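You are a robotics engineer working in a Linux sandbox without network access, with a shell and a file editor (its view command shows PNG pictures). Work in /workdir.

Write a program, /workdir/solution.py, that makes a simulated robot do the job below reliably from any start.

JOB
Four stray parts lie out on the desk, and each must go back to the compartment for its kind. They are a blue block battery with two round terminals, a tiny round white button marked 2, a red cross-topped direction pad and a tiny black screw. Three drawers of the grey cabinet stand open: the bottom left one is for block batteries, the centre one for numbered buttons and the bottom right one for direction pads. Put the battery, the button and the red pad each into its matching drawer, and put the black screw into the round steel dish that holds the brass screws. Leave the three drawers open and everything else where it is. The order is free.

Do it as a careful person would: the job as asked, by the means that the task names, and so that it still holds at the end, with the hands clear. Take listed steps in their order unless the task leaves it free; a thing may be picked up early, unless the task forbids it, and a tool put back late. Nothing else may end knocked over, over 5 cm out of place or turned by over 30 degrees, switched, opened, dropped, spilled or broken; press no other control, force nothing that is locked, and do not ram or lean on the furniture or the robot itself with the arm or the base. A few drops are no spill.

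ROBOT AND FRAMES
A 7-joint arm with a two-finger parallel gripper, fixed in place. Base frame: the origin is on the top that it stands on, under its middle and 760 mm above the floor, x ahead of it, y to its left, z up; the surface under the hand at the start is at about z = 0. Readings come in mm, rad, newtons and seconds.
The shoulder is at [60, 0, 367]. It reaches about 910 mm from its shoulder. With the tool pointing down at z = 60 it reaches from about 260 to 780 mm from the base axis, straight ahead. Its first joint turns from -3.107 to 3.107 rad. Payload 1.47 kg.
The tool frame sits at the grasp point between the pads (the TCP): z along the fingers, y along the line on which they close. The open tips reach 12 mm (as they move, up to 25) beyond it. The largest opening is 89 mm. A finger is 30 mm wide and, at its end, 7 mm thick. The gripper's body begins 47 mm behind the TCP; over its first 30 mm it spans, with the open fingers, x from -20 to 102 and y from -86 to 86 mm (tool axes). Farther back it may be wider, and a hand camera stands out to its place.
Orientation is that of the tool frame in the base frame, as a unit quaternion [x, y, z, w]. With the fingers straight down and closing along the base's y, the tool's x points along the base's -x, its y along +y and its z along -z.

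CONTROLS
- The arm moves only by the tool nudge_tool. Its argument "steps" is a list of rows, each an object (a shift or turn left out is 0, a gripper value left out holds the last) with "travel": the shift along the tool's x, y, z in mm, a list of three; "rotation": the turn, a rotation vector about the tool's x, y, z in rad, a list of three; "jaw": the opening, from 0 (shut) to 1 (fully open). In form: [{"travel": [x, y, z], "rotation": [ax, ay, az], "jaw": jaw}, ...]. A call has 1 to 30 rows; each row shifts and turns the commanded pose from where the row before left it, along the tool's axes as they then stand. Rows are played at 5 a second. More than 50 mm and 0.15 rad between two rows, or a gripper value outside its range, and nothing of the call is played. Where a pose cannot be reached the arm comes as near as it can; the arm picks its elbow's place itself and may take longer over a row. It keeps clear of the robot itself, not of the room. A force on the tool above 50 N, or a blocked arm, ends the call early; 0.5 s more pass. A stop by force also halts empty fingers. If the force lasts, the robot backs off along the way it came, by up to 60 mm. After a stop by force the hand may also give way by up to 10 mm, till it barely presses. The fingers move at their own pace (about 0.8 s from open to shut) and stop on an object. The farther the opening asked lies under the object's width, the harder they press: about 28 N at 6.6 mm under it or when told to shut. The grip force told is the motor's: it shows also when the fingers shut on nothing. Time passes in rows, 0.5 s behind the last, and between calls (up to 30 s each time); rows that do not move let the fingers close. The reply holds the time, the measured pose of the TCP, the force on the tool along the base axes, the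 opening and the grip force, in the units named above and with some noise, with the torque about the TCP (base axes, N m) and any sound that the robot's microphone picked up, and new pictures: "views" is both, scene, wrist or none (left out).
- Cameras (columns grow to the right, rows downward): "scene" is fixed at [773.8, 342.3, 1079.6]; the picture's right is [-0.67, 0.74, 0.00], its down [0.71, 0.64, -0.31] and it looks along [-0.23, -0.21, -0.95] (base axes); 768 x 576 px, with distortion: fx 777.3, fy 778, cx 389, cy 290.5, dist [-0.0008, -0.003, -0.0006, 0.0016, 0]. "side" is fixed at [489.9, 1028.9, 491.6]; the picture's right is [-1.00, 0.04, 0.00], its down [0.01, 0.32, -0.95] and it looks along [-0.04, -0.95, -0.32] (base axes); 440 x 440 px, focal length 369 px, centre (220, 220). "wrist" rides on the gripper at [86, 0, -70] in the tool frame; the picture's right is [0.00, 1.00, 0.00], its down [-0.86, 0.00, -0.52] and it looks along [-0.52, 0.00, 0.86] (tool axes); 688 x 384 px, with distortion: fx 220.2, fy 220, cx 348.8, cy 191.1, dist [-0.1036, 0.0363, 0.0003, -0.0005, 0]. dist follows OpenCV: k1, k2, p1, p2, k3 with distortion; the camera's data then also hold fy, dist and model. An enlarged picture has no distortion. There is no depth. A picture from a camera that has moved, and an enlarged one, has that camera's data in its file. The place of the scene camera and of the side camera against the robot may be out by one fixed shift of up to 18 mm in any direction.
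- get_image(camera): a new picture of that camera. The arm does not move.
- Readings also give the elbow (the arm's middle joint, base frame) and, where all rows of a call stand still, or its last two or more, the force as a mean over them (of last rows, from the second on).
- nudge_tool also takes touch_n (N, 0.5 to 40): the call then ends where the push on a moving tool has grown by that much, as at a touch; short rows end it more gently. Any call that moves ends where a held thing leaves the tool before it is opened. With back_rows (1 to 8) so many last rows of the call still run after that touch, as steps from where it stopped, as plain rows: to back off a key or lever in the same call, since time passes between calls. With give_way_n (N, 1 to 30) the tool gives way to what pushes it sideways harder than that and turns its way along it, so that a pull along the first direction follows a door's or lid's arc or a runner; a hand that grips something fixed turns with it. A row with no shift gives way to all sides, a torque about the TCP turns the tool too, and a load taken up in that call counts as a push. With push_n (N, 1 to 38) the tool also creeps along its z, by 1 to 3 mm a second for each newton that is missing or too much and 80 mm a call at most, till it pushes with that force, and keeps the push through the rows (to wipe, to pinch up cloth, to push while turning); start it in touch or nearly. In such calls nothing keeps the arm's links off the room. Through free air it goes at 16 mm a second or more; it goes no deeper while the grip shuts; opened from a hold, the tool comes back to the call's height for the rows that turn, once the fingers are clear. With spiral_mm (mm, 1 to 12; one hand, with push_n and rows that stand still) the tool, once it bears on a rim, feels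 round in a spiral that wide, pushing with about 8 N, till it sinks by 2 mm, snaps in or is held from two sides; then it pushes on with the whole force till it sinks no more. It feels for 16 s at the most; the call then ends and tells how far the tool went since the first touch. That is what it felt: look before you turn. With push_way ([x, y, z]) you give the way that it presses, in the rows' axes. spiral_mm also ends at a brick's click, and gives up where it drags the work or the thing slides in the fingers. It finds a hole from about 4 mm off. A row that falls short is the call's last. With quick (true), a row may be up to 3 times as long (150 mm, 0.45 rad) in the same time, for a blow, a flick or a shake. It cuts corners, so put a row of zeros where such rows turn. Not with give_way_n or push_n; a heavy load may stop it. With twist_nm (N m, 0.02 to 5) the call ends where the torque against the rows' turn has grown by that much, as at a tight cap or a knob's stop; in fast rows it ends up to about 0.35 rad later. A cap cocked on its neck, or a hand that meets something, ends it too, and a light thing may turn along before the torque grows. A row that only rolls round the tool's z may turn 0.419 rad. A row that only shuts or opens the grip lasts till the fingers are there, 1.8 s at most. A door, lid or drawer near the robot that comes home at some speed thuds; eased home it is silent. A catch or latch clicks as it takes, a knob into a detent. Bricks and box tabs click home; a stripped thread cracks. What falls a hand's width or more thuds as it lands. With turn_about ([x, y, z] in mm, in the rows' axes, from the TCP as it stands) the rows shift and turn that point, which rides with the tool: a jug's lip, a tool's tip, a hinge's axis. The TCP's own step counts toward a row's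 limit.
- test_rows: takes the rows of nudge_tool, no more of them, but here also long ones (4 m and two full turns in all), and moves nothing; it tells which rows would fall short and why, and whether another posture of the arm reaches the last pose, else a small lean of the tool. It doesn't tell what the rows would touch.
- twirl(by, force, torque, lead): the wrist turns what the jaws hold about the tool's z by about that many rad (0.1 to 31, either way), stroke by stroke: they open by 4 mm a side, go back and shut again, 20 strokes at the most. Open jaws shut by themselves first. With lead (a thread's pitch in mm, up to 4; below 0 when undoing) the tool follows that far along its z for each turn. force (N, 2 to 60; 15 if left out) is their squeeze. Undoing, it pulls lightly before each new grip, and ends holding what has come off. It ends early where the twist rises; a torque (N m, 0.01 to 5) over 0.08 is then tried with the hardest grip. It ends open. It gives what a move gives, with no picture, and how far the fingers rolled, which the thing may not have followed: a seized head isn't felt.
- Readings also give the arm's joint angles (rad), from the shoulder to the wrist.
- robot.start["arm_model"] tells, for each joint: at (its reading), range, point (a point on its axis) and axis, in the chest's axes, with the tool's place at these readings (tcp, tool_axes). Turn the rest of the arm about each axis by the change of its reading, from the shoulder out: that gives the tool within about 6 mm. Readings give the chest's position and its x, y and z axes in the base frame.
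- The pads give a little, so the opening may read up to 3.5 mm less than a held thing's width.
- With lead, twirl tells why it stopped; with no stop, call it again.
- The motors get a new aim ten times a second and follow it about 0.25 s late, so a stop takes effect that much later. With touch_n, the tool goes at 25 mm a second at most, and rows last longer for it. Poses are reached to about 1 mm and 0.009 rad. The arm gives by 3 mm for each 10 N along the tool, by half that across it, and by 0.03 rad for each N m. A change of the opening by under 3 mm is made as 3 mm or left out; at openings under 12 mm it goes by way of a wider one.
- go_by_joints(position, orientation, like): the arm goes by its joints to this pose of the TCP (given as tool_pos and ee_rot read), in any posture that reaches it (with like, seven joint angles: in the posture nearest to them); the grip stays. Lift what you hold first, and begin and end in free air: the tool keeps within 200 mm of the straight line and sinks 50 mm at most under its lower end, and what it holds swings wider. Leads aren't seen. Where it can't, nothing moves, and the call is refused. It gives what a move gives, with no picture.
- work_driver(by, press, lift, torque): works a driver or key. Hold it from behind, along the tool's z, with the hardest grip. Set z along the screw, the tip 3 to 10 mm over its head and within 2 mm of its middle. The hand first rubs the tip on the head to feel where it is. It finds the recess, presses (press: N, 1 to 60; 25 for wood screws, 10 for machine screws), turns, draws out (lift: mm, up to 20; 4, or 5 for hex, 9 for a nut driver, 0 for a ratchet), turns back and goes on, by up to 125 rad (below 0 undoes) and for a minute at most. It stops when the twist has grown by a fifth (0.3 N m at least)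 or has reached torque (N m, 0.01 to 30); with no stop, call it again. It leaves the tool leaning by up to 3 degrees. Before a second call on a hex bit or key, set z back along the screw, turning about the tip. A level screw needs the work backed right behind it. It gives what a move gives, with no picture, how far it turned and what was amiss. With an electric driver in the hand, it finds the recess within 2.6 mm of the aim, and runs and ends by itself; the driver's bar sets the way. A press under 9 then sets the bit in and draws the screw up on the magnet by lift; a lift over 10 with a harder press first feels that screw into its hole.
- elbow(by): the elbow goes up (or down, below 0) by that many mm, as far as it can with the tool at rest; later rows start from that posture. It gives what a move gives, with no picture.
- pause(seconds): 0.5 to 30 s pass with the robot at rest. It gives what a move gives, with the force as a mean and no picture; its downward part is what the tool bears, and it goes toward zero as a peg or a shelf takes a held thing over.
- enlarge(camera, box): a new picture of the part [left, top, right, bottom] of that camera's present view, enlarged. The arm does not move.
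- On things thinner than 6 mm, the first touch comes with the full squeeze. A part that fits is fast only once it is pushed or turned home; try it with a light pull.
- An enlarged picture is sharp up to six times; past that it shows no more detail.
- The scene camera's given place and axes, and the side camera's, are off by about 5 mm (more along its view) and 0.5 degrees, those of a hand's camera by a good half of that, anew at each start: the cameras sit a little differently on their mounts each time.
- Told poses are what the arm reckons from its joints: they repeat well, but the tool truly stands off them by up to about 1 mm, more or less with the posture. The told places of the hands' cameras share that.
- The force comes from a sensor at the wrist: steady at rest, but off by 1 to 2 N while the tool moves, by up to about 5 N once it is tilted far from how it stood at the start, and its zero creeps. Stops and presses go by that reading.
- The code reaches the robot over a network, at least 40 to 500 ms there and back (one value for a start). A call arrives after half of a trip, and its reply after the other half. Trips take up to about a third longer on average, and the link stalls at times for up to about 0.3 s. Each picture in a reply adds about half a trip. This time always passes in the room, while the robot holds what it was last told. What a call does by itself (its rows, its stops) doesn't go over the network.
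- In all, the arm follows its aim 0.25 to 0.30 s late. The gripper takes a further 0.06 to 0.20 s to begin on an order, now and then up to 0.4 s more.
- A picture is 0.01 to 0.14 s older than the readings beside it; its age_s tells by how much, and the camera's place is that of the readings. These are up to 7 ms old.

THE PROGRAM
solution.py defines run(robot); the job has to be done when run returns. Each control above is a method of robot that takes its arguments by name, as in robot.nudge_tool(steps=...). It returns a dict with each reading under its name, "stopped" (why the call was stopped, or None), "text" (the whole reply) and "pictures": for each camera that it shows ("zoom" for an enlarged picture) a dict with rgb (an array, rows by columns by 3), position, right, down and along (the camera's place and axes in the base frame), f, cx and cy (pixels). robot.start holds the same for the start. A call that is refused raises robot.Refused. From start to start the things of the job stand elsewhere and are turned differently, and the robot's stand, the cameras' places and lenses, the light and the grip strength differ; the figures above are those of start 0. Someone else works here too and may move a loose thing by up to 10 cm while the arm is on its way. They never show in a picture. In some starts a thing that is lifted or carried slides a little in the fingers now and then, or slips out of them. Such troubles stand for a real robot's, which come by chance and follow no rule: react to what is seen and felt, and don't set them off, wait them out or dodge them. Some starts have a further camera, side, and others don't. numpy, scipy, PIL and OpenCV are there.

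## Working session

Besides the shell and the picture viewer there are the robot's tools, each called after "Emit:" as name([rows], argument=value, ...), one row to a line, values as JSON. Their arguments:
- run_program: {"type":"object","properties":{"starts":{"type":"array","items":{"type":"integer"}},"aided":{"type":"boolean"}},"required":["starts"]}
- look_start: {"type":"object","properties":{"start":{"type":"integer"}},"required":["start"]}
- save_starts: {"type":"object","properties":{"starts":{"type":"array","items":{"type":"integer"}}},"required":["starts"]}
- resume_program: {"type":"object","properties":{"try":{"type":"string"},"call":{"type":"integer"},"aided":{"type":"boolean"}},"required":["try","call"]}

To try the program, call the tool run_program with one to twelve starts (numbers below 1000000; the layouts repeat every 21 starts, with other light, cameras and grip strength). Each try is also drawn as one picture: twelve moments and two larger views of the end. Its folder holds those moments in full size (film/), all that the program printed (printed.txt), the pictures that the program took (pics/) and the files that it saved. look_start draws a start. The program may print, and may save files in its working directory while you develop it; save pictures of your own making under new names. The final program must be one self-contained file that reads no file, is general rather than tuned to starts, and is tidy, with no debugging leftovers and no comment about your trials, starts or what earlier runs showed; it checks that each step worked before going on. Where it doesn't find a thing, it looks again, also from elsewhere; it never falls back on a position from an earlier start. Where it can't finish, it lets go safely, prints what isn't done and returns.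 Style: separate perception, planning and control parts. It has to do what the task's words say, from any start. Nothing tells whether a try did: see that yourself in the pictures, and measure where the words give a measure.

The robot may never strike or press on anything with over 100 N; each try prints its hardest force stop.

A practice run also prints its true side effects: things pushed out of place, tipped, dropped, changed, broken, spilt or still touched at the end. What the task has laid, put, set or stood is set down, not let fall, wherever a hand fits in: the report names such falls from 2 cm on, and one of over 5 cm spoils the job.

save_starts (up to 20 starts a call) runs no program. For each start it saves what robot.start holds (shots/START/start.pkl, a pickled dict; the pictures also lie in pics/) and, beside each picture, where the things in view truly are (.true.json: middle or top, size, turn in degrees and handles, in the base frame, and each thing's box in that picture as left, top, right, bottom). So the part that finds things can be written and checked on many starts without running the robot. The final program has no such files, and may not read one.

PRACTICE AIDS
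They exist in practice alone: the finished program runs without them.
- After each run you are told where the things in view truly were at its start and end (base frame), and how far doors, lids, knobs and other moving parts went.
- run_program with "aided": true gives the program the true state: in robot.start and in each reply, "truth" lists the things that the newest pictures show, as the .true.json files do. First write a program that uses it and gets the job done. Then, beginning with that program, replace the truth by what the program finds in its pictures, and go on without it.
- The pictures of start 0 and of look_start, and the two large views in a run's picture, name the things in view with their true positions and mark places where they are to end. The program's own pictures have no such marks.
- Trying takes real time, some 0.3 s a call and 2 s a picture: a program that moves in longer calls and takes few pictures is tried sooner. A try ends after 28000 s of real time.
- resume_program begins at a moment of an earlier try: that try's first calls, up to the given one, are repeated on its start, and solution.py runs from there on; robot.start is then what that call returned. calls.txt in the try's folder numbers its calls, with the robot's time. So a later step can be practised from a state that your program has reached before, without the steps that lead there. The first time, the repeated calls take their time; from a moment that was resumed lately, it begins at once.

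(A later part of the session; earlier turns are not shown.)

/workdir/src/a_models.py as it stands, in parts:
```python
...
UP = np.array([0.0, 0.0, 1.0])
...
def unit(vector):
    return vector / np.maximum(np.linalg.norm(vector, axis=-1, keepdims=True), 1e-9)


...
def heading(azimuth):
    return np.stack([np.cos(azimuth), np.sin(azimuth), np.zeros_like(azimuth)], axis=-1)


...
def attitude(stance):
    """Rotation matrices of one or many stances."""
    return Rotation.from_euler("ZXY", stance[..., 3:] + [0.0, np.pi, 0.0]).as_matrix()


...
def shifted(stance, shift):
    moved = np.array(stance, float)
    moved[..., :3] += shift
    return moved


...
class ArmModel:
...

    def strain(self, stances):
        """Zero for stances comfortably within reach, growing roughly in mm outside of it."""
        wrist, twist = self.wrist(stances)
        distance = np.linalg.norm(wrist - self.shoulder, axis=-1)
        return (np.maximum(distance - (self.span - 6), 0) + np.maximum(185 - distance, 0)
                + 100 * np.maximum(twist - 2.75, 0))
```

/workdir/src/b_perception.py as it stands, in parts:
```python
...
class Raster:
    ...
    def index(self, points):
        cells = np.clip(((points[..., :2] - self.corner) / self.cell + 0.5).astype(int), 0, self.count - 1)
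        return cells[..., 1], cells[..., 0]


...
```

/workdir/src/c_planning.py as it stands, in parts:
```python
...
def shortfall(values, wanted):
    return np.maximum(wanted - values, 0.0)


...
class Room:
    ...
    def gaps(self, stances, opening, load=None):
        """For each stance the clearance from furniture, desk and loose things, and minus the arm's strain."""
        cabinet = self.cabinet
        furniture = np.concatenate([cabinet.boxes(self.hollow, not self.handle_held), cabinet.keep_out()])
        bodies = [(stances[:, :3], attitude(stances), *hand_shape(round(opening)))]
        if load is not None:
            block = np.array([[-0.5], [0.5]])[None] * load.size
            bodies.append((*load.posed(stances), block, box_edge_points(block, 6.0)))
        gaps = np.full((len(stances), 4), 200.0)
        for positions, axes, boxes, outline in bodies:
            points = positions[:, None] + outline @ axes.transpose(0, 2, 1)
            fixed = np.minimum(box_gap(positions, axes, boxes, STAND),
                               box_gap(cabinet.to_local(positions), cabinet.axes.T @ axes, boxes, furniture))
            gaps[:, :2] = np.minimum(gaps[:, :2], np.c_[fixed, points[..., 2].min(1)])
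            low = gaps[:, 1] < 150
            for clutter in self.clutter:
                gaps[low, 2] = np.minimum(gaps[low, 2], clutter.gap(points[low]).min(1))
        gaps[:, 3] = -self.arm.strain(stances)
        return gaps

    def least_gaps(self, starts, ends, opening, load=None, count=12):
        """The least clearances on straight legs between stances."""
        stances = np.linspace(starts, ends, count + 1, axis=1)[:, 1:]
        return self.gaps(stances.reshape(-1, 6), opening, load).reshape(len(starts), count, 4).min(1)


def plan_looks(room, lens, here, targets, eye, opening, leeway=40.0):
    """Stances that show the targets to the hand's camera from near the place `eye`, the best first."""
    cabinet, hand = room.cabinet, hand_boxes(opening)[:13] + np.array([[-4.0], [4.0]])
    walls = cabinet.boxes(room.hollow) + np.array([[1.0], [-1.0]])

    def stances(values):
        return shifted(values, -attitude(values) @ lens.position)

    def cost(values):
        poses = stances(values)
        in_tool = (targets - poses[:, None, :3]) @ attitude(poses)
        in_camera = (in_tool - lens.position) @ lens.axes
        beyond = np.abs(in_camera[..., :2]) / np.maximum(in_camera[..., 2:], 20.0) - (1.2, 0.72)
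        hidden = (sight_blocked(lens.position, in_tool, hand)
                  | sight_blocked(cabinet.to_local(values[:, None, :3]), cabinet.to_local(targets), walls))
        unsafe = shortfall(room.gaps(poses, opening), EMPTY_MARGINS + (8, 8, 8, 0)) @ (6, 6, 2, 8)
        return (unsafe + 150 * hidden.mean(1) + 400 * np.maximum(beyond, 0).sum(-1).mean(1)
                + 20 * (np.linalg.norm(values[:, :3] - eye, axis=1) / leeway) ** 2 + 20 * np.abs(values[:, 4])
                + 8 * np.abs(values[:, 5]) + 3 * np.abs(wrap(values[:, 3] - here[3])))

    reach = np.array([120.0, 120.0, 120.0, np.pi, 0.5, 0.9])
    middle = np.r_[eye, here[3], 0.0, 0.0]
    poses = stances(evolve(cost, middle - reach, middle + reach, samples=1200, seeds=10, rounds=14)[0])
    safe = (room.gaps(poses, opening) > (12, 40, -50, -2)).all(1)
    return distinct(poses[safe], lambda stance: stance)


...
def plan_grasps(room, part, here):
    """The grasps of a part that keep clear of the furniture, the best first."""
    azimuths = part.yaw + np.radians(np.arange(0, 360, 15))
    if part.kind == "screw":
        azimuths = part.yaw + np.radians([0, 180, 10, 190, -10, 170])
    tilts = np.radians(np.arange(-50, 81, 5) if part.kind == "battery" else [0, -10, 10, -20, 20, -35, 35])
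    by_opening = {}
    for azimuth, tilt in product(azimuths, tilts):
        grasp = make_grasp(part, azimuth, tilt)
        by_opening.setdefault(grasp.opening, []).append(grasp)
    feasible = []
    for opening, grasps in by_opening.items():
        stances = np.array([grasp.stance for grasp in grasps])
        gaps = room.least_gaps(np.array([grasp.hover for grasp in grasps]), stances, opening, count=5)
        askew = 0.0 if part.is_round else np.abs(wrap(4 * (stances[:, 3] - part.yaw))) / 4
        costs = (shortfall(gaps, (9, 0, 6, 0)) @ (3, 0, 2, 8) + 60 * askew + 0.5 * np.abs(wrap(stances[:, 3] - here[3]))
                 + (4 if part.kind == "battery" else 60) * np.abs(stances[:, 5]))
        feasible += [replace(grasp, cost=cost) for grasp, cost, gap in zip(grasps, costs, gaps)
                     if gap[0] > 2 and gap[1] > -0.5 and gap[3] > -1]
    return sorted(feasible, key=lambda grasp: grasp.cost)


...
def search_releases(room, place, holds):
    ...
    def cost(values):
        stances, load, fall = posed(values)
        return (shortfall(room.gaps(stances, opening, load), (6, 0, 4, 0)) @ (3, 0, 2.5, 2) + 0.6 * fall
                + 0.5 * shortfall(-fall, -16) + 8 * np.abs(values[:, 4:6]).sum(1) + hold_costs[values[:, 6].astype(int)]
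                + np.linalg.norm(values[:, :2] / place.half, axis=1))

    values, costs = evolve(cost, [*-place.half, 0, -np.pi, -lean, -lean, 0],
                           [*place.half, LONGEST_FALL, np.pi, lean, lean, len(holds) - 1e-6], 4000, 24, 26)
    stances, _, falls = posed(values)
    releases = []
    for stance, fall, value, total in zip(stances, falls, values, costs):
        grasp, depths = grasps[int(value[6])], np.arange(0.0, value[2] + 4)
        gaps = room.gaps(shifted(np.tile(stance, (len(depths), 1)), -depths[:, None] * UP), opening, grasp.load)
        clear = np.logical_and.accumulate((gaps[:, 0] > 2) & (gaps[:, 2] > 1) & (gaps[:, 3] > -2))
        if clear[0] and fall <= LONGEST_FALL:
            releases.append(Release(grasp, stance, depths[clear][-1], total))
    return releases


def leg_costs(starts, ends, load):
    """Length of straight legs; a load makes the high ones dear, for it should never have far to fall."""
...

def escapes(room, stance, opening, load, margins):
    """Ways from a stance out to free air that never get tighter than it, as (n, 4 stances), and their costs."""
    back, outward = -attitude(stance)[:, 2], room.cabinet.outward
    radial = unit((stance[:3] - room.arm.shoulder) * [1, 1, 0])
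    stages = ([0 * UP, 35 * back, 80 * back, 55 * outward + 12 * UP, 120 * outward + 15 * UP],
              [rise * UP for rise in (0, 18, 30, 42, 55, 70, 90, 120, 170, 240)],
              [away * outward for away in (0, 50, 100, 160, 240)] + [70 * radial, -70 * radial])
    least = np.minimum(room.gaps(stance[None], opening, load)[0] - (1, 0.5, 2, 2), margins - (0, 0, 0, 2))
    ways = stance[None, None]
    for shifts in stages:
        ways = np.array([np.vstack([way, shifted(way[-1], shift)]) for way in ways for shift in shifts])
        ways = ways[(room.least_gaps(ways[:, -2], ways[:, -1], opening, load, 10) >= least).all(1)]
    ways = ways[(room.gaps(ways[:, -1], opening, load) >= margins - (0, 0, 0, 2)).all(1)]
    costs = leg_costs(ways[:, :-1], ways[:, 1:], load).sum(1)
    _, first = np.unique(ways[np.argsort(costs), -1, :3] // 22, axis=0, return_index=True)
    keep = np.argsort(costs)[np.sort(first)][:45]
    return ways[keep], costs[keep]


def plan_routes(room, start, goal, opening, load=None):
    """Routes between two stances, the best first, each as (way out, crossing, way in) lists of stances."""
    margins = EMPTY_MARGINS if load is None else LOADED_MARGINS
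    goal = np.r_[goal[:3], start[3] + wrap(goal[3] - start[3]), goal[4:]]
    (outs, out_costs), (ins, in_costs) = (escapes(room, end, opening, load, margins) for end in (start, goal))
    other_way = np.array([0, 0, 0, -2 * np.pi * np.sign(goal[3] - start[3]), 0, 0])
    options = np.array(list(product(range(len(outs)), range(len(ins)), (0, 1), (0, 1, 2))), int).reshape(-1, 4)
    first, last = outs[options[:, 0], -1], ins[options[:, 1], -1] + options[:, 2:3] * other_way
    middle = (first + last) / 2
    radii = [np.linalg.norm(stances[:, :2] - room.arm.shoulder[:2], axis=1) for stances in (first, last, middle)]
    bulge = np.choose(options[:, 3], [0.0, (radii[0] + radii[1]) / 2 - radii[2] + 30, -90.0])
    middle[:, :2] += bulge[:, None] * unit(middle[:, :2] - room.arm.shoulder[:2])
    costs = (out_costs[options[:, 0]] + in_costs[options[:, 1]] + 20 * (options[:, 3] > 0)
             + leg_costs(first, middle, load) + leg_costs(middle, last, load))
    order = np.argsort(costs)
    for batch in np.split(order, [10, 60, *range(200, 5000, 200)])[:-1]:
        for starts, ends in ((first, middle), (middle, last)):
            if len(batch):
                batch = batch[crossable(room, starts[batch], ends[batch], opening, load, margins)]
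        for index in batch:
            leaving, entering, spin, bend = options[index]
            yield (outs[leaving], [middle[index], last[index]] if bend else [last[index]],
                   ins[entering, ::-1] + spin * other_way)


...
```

```bash
cd /workdir; python3 - <<'EOF'
s=open('/workdir/src/a_models.py').read()
a=s.index('    def strain(self')
s=s[:a]+'''    def slack(self, stances):
        """How far stances lie within the arm's reach, roughly in mm; below zero outside of it."""
        wrist, twist = self.wrist(stances)
        distance = np.linalg.norm(wrist - self.shoulder, axis=-1)
        return np.min([self.span - 4 - distance, distance - 150, 100 * (2.8 - twist)], axis=0)

'''
open('/workdir/src/a_models.py','w').write(s)
s=open('/workdir/src/c_planning.py').read()
s=s.replace("loose things, and minus the arm's strain.","loose things, and the slack in reach.")
s=s.replace("gaps[:, 3] = -self.arm.strain(stances)","gaps[:, 3] = self.arm.slack(stances)")
s=s.replace("EMPTY_MARGINS + (8, 8, 8, 0)) @ (6, 6, 2, 8)","EMPTY_MARGINS + (8, 8, 8, 15)) @ (6, 6, 2, 5)")
s=s.replace("(room.gaps(poses, opening) > (12, 40, -50, -2))","(room.gaps(poses, opening) > (12, 40, -50, 0))")
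s=s.replace("shortfall(gaps, (9, 0, 6, 0)) @ (3, 0, 2, 8)","shortfall(gaps, (9, 0, 6, 25)) @ (3, 0, 2, 0.3)").replace("gap[3] > -1]","gap[3] > 2]")
s=s.replace('''        return (shortfall(room.gaps(stances, opening, load), (6, 0, 4, 0)) @ (3, 0, 2.5, 2) + 0.6 * fall
                + 0.5 * shortfall(-fall, -16) + 8 * np.abs(values[:, 4:6]).sum(1) + hold_costs[values[:, 6].astype(int)]
                + np.linalg.norm(values[:, :2] / place.half, axis=1))''','''        gaps = room.gaps(stances, opening, load)
        return (shortfall(gaps, (6, 0, 4, 2)) @ (3, 0, 2.5, 2) + 0.08 * shortfall(gaps[:, 3], 30)
                + 0.6 * fall + 0.5 * np.maximum(fall - 16, 0) + 8 * np.abs(values[:, 4:6]).sum(1)
                + hold_costs[values[:, 6].astype(int)] + np.linalg.norm(values[:, :2] / place.half, axis=1))''')
s=s.replace("(gaps[:, 3] > -2))","(gaps[:, 3] > 0))")
a=s.index('def escapes(');b=s.index('def plan_routes(')
s=s[:a]+'''def escapes(room, stance, opening, load, margins):
    """Ways from a stance out to free air, as an array of four stances each, and their costs."""
    back, outward = -attitude(stance)[:, 2], room.cabinet.outward
    radial = unit((stance[:3] - room.arm.shoulder) * [1, 1, 0])
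    stages = ([0 * UP, 35 * back, 80 * back, 55 * outward + 12 * UP, 120 * outward + 15 * UP,
               *(55 * UP + 12 * heading(room.cabinet.yaw + np.arange(6) * np.pi / 3))],
              [rise * UP for rise in (0, 12, 22, 32, 45, 60, 80, 120, 170, 240)],
              [away * outward for away in (0, 50, 100, 160, 240)] + [70 * radial, -70 * radial])
    least = np.minimum(room.gaps(stance[None], opening, load)[0] - (1, 0.5, 2, 1), (3, margins[1], 1, 0))
    ways, costs = stance[None, None], np.zeros(1)
    for shifts in stages:
        ways = np.array([np.vstack([way, shifted(way[-1], shift)]) for way in ways for shift in shifts])
        gaps = room.least_gaps(ways[:, -2], ways[:, -1], opening, load, 10)
        costs = (np.repeat(costs, len(shifts)) + leg_costs(ways[:, -2], ways[:, -1], load)
                 + shortfall(gaps, margins) @ (25, 0, 15, 0))
        fit = (gaps >= least).all(1)
        ways, costs = ways[fit], costs[fit]
    order = np.argsort(costs)
    order = order[(room.gaps(ways[order, -1], opening, load) >= margins).all(1)]
    _, first = np.unique(ways[order, -1, :3] // 25, axis=0, return_index=True)
    keep = order[np.sort(first)][:60]
    return ways[keep], costs[keep]


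'''+s[b:]
s=s.replace(">= margins - (0, 0, 0, 2)).all(1)",">= margins).all(1)")
open('/workdir/src/c_planning.py','w').write(s)
EOF
python3 t4.py 0 1 12 13 2>&1 | cut -c1-210; (python3 t4.py 2 3 4 5 6 7 8 9 > /tmp/a.txt 2>&1 & python3 t4.py 10 11 15 16 17 19 20 > /tmp/b.txt 2>&1; wait); cat /tmp/a.txt /tmp/b.txt | grep -E "battery|None|no |Err|start|goal" | cut -c1-200
```

```text
0 battery g cost 5 w 18 tilt 65 sq 1 | rel [  52. -107.] [-173.   -2.   64.] fall 31 sink 4 cost 35 [ 5.9 43.3  5.9  3.8] 7 route [[354, -43, 83], [104, -117, 150]] 0.6 1.6 0.8
0 button g cost 0 w 10 tilt 0 sq 1 | rel [21.  1.] [-26.  -4.  -8.] fall 6 sink 7 cost 5 [ 6.  94.5  4.3 27.4] 17 route [[222, 149, 59], [137, 2, 202]] 0.1 0.8 1.5
0 pad g cost 0 w 25 tilt 0 sq 1 | rel [ 27. 114.] [-34.  -7.   0.] fall 18 sink 4 cost 13 [  6.3  29.9   9.1 111.5] 18 route [[224, 151, 60], [91, 116, 124]] 0.1 0.7 0.8
0 screw g cost 0 w 4 tilt 0 sq 1 | rel [433. 330.] [-101.   -0.    0.] fall 9 sink 3 cost 5 [35.5 23.1  4.1 50.3] 16 route [[327, 322, 52], [433, 330, 83]] 0.0 0.7 1.1
1 battery g cost 3 w 18 tilt 40 sq 1 | rel [  11. -130.] [-169.   -3.   43.] fall 5 sink 5 cost 9 [ 6.  16.7  4.1  7.5] 26 route [[337, -114, 82], [113, -141, 150]] 0.5 1.5 0.8
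1 button g cost 0 w 10 tilt 0 sq 1 | rel [24.  3.] [-35.  -3.  -7.] fall 4 sink 7 cost 4 [ 6.2 93.2  5.2 58.3] 17 route [[306, 63, 59], [121, 12, 198]] 0.1 0.7 1.3
1 pad g cost 0 w 25 tilt 0 sq 1 | rel [ 18. 108.] [-39. -11.  -1.] fall 14 sink 4 cost 11 [  5.6  24.8   4.7 115.2] 19 route [[194, 171, 58], [82, 123, 132]] 0.1 0.7 0.8
1 screw g cost 0 w 4 tilt 0 sq 1 | rel [451. 326.] [-98.   0.  -6.] fall 9 sink 3 cost 7 [ 6.6 22.   4.1 29.9] 20 route [[327, 322, 52], [450, 321, 83]] 0.0 0.7 1.0
12 battery g cost 1 w 26 tilt -10 sq 1 | rel [  22. -114.] [320.   0.  -9.] fall -0 sink 3 cost 1 [  6.6  12.    6.9 124.2] 10 route [[328, -167, 85], [124, -115, 145]] 0.5 1.5 0.7
12 button g cost 10 w 10 tilt -10 sq 1 | rel [23.  1.] [322.  -1. -10.] fall 2 sink 5 cost 12 [  6.   90.6   5.9 104.4] 16 route [[231, 168, 62], [130, 11, 197]] 0.1 0.8 0.9
12 pad g cost 0 w 25 tilt 0 sq 1 | rel [ 16. 118.] [326.  -7.  -5.] fall 16 sink 4 cost 11 [ 6.2 27.2  8.7 66. ] 20 route [[178, 118, 58], [31, 123, 135]] 0.1 0.7 0.8
12 screw g cost 1 w 4 tilt 0 sq 1 | rel [416. 543.] [89.  0. -0.] fall 9 sink 2 cost 6 [ 6.1 22.9  4.  46.4] 16 route [[162, 322, 59], [418, 613, 83]] 0.0 0.7 0.9
13 battery g cost 48 w 26 tilt 75 sq 0 | rel [  22. -109.] [-193.    4.   72.] fall 27 sink 3 cost 72 [ 5.9 39.2  4.3 20.1] 5 route [[136, -7, 80], [142, -109, 143]] 0.5 0.8 0.4
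13 button g cost 0 w 10 tilt 0 sq 1 | rel [24.  3.] [-35.  -3.  -7.] fall 4 sink 7 cost 4 [ 6.2 93.2  5.2 98.7] 16 route [[233, 66, 59], [121, 12, 198]] 0.1 0.8 1.2
13 pad g cost 0 w 25 tilt 0 sq 1 | rel [ 26. 118.] [-36.  -6.  -3.] fall 17 sink 4 cost 12 [  6.   28.7   8.7 105.9] 17 route [[199, 200, 58], [86, 123, 136]] 0.1 0.7 0.8
13 screw g cost 0 w 4 tilt 0 sq 1 | rel [302. 278.] [-178.   -0.   -0.] fall 9 sink 3 cost 6 [92.5 23.   4.  38.6] 18 route [[162, 322, 59], [302, 278, 60]] 0.0 0.6 1.0
2 battery g cost 2 w 18 tilt -30 sq 1 | rel [  10. -130.] [  3.  -2. -32.] fall 0 sink 4 cost 5 [ 6.1 12.   6.3 11.5] 25 route [[251, 10, 86], [123, -139, 145]] 0.5 1.6 0.9
3 battery g cost 3 w 18 tilt 40 sq 1 | rel [  12. -123.] [-181.   -0.   40.] fall 1 sink 4 cost 6 [ 6.  12.8  5.   7.7] 22 route [[339, -46, 87], [113, -134, 145]] 0.5 1.6 0.8
4 battery g cost 4 w 26 tilt 55 sq 1 | rel [  52. -105.] [-177.   -2.   57.] fall 27 sink 2 cost 35 [ 4.2 39.1  5.   2.7] 10 route [[212, -153, 85], [116, -116, 148]] 0.5 1.5 0.9
5 battery g cost 4 w 26 tilt 60 sq 1 | rel [  55. -100.] [-176.    0.   61.] fall 28 sink 1 cost 39 [ 2.9 39.7  6.2  4.1] 5 route [[224, -79, 84], [119, -110, 147]] 0.5 1.5 0.7
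6 battery g cost 5 w 18 tilt 65 sq 1 | rel [  52. -107.] [-173.   -2.   64.] fall 31 sink 4 cost 35 [ 5.9 43.3  5.9  3.8] 6 route [[243, -20, 83], [104, -117, 150]] 0.5 1.5 0.7
7 battery g cost 3 w 18 tilt -30 sq 1 | rel [  -5. -131.] [  9.   1. -33.] fall -0 sink 3 cost 6 [ 6.1 12.  14.9 11. ] 28 route [[189, -129, 87], [114, -130, 145]] 0.5 1.5 0.8
8 battery g cost 3 w 18 tilt 40 sq 1 | rel [  10. -131.] [-172.   -1.   43.] fall 3 sink 4 cost 7 [ 6.1 15.   6.3  6.9] 17 route [[298, -49, 87], [124, -141, 148]] 0.5 1.6 0.9
9 battery g cost 3 w 18 tilt 40 sq 1 | rel [  10. -131.] [-172.   -1.   43.] fall 3 sink 4 cost 7 [ 6.1 15.   6.3  6.9] 20 route [[302, -34, 87], [124, -141, 148]] 0.5 1.4 0.9
10 battery g cost 4 w 18 tilt -30 sq 1 | rel [  -5. -131.] [  9.   1. -33.] fall 0 sink 3 cost 6 [ 6.1 12.  14.9 11. ] 25 route [[207, -94, 87], [114, -130, 145]] 0.5 1.5 0.8
11 battery g cost 4 w 18 tilt 60 sq 1 | rel [  49. -108.] [-171.    0.   64.] fall 27 sink 2 cost 38 [ 3.2 39.4  4.1  2.3] 1 route [[228, 135, 84], [121, -106, 147]] 0.5 1.4 0.7
15 battery g cost 3 w 18 tilt 40 sq 1 | rel [  10. -131.] [-172.   -1.   43.] fall 3 sink 4 cost 8 [ 6.1 15.   6.3  6.9] 20 route [[323, 48, 82], [124, -141, 148]] 0.5 1.4 0.7
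16 battery g cost 1 w 26 tilt -10 sq 1 | rel [  22. -114.] [320.   0.  -9.] fall -0 sink 3 cost 1 [  6.6  12.    6.9 124. ] 12 route [[212, -169, 85], [124, -115, 145]] 0.5 1.4 0.6
17 battery g cost 4 w 18 tilt 45 sq 1 | rel [   7. -130.] [-178.    3.   47.] fall 2 sink 4 cost 9 [ 5.9 13.9 10.   2.6] 19 route [[305, -137, 87], [120, -138, 146]] 0.5 1.5 0.8
19 battery g cost 2 w 18 tilt -25 sq 1 | rel [   8. -129.] [  8.   1. -27.] fall 0 sink 4 cost 3 [ 6.4 12.   6.9 30.4] 27 route [[317, -75, 87], [120, -139, 145]] 0.5 1.5 1.4
20 battery g cost 1 w 26 tilt 15 sq 1 | rel [  31. -101.] [-93.  -3.  14.] fall 26 sink 3 cost 27 [ 5.1 37.7 10.4  2.2] 10 route [[335, 55, 86], [145, -99, 148]] 0.5 1.5 0.8
```

```bash
cd /workdir; cat runs/007_start0/solution.py | sed -n '28,80p'; cat runs/007_start0/printed.txt | cut -c1-220 | head -24
```

```text
        k1,k2,p1,p2,k3=c['dist']; r=x*x+y*y; g=1+k1*r+k2*r*r+k3*r**3
        x,y=x*g+2*p1*x*y+p2*(r+2*x*x), y*g+p1*(r+2*y*y)+2*p2*x*y
    return np.c_[c['cx']+c['f']*x,c['cy']+c.get('fy',c['f'])*y]
def run(robot):
    a=Arm(robot); S={}; d=np.array([1.79,-2.8,2.25])
    def rep(n,r):
        a.last=r;print(n,(r['stopped'] or '')[:60],r['tool_pos'],r['force'],r['width'],r['gripper_force'],[l for l in r['text'].split('\n') if l.split(':')[0] not in r])
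    def zoom(name,P,k,cam='wrist'):
        c=dict(robot.start['pictures']['wrist']);p0,R0=pose(robot.start);p,R=pose(a.last)
        c['position']=p+R@(R0.T@(c['position']-p0)+d)
        for kk in('right','down','along'): c[kk]=R@R0.T@c[kk]
        H,Wd=c['rgb'].shape[:2]
        q=proj(c,P)[0]; w=Wd/k;h=H/k
        l=np.clip(q[0]-w/2,0,Wd-w);t=np.clip(q[1]-h/2,0,H-h)
        r=robot.enlarge(camera=cam,box=[float(l),float(t),float(l+w),float(t+h)]); r['pose']=pose(a.last); r['w']=a.last['width']; S[name]=r
        z=dict(r['pictures']['zoom']);z['position']=z['position']+R@d
        print([(t['centre'],t['yaw'],t['tilt']) for t in r['truth'] if 'small' in t['name']])
        return z
    def find(name,P):
        z=zoom(name,P,3)
        A,B=np.meshgrid(np.arange(-40,40,.1),np.arange(-40,40,.1));G=np.c_[A.ravel()+P[0],B.ravel()+P[1],np.full(A.size,1.7)]
        q=proj(z,G).reshape(*A.shape,2).astype(np.float32);im=cv2.remap(z['rgb'],q[...,0],q[...,1],cv2.INTER_LINEAR,borderValue=(255,255,255))[...,0]
        m=cv2.morphologyEx((im<0.3*np.median(im)).astype(np.uint8),cv2.MORPH_CLOSE,np.ones((9,9)))
        n,L,st,ce=cv2.connectedComponentsWithStats(m);k=min([k for k in range(1,n) if 500<st[k,4]<5000],key=lambda k:np.linalg.norm(ce[k]-400))
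        pts=G[L.ravel()==k,:2];w,V=np.linalg.eigh(np.cov(pts.T));az=np.arctan(V[1,1]/V[0,1]);print('found',pts.mean(0),np.degrees(az),np.sqrt(w*12))
        return np.r_[pts.mean(0),2],az
    R=down(np.radians(-45));quat=lambda R:Rot.from_matrix(R).as_quat().tolist()
    rep('gbj',robot.go_by_joints(position=[463,-21,200],orientation=quat(R),like=[-0.05,0,0,2.2,0,0.9,0.74]))
    P=np.array([463,-21,2.])
    for k,(mode,off,rot) in enumerate((('plain',0,0),('plain',0,0),('push',0,0),('push',10,0),('plain',10,0),('push',0,90))):
        a.go(P+[0,0,60],R,0.4);P,az=find('pre%d'%k,P);R=down(az+np.radians(rot)*(1 if az<0 else -1))
        a.go(P-off*R[:,0]+[0,0,40],R,0.16);a.go(P-off*R[:,0]+[0,0,28],R,0.16)
        rep('touch',robot.nudge_tool(steps=[{'travel':[0,0,1]}]*12,touch_n=2.5))
        if mode=='push': rep('shut',robot.nudge_tool(steps=[{},{},{},{'jaw':0},{}],push_n=3))
        else: rep('shut',robot.nudge_tool(steps=[{'jaw':0}]))
        rep('up',robot.nudge_tool(steps=[{'travel':[0,0,-10]}]*4))
        zoom('held%d'%k,P+[0,0,40],6)
        rep('down',robot.nudge_tool(steps=[{'travel':[0,0,34/4]}]*4))
        rep('touch',robot.nudge_tool(steps=[{'travel':[0,0,1]}]*12,touch_n=1.5))
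        rep('open',robot.nudge_tool(steps=[{'travel':[0,0,-1]},{'jaw':0.2}]))
    pickle.dump(S,open('S.pkl','wb'))
gbj  [463.1, -20.8, 199.8] [-0.2, -0.1, -0.2] 88.7 0.2 []
[([463.0, -21.0, 2.0], -135.0, 81)]
found [465.27798875 -22.28839662] 4.5363272742244805 [2.70562159 7.33420756]
touch stopped in row 7: the force on the tool changed by as much a [465.2, -22.2, 25.3] [-0.3, 0.0, 0.5] 14.0 0.0 []
shut  [465.2, -22.2, 25.3] [-0.1, -0.1, 0.0] 3.6 25.2 []
up  [464.7, -22.0, 65.1] [0.1, 0.0, -0.4] 3.6 25.6 []
[([463.0, -22.0, 42.0], 140.0, 81)]
down  [464.6, -22.1, 30.8] [-0.2, -0.1, 0.1] 3.6 25.1 []
touch stopped in row 8: the force on the tool changed by as much a [465.1, -22.0, 25.0] [0.0, 0.0, 0.4] 3.6 25.0 []
open  [465.3, -21.9, 26.0] [-0.3, 0.1, -0.1] 18.0 0.0 []
[([463.0, -22.0, 2.0], 144.0, 81)]
found [465.96473092 -20.74036198] 7.593954782780792 [2.4714699  7.20804686]
touch stopped in row 7: the force on the tool changed by as much a [466.4, -20.8, 25.4] [-0.1, -0.3, 0.6] 14.0 0.0 []
shut  [466.4, -20.8, 25.4] [-0.3, -0.1, 0.2] 3.6 25.0 []
up  [465.9, -20.9, 65.5] [-0.2, 0.1, 0.0] 3.6 25.1 []
[([462.0, -21.0, 42.0], -76.0, 82)]
down  [466.2, -20.8, 31.6] [0.1, 0.1, 0.0] 3.6 25.4 []
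touch stopped in row 9: the force on the tool changed by as much a [466.0, -21.0, 25.2] [0.2, 0.0, 0.2] 3.6 24.9 []
open  [466.1, -20.7, 26.2] [-0.1, 0.0, -0.1] 18.0 0.0 []
[([462.0, -21.0, 2.0], -70.0, 81)]
found [465.00789462 -19.82699595] 5.075218879197169 [2.50739861 7.25564349]
touch stopped in row 7: the force on the tool changed by as much a [465.3, -19.7, 25.5] [-0.3, -0.1, 0.3] 14.0 0.2 []
shut  [465.1, -20.4, 24.7] [0.7, 0.3, 2.5] 3.6 25.1 []
up  [464.7, -19.7, 63.2] [-0.1, -0.1, -0.3] 3.6 25.3 []
```

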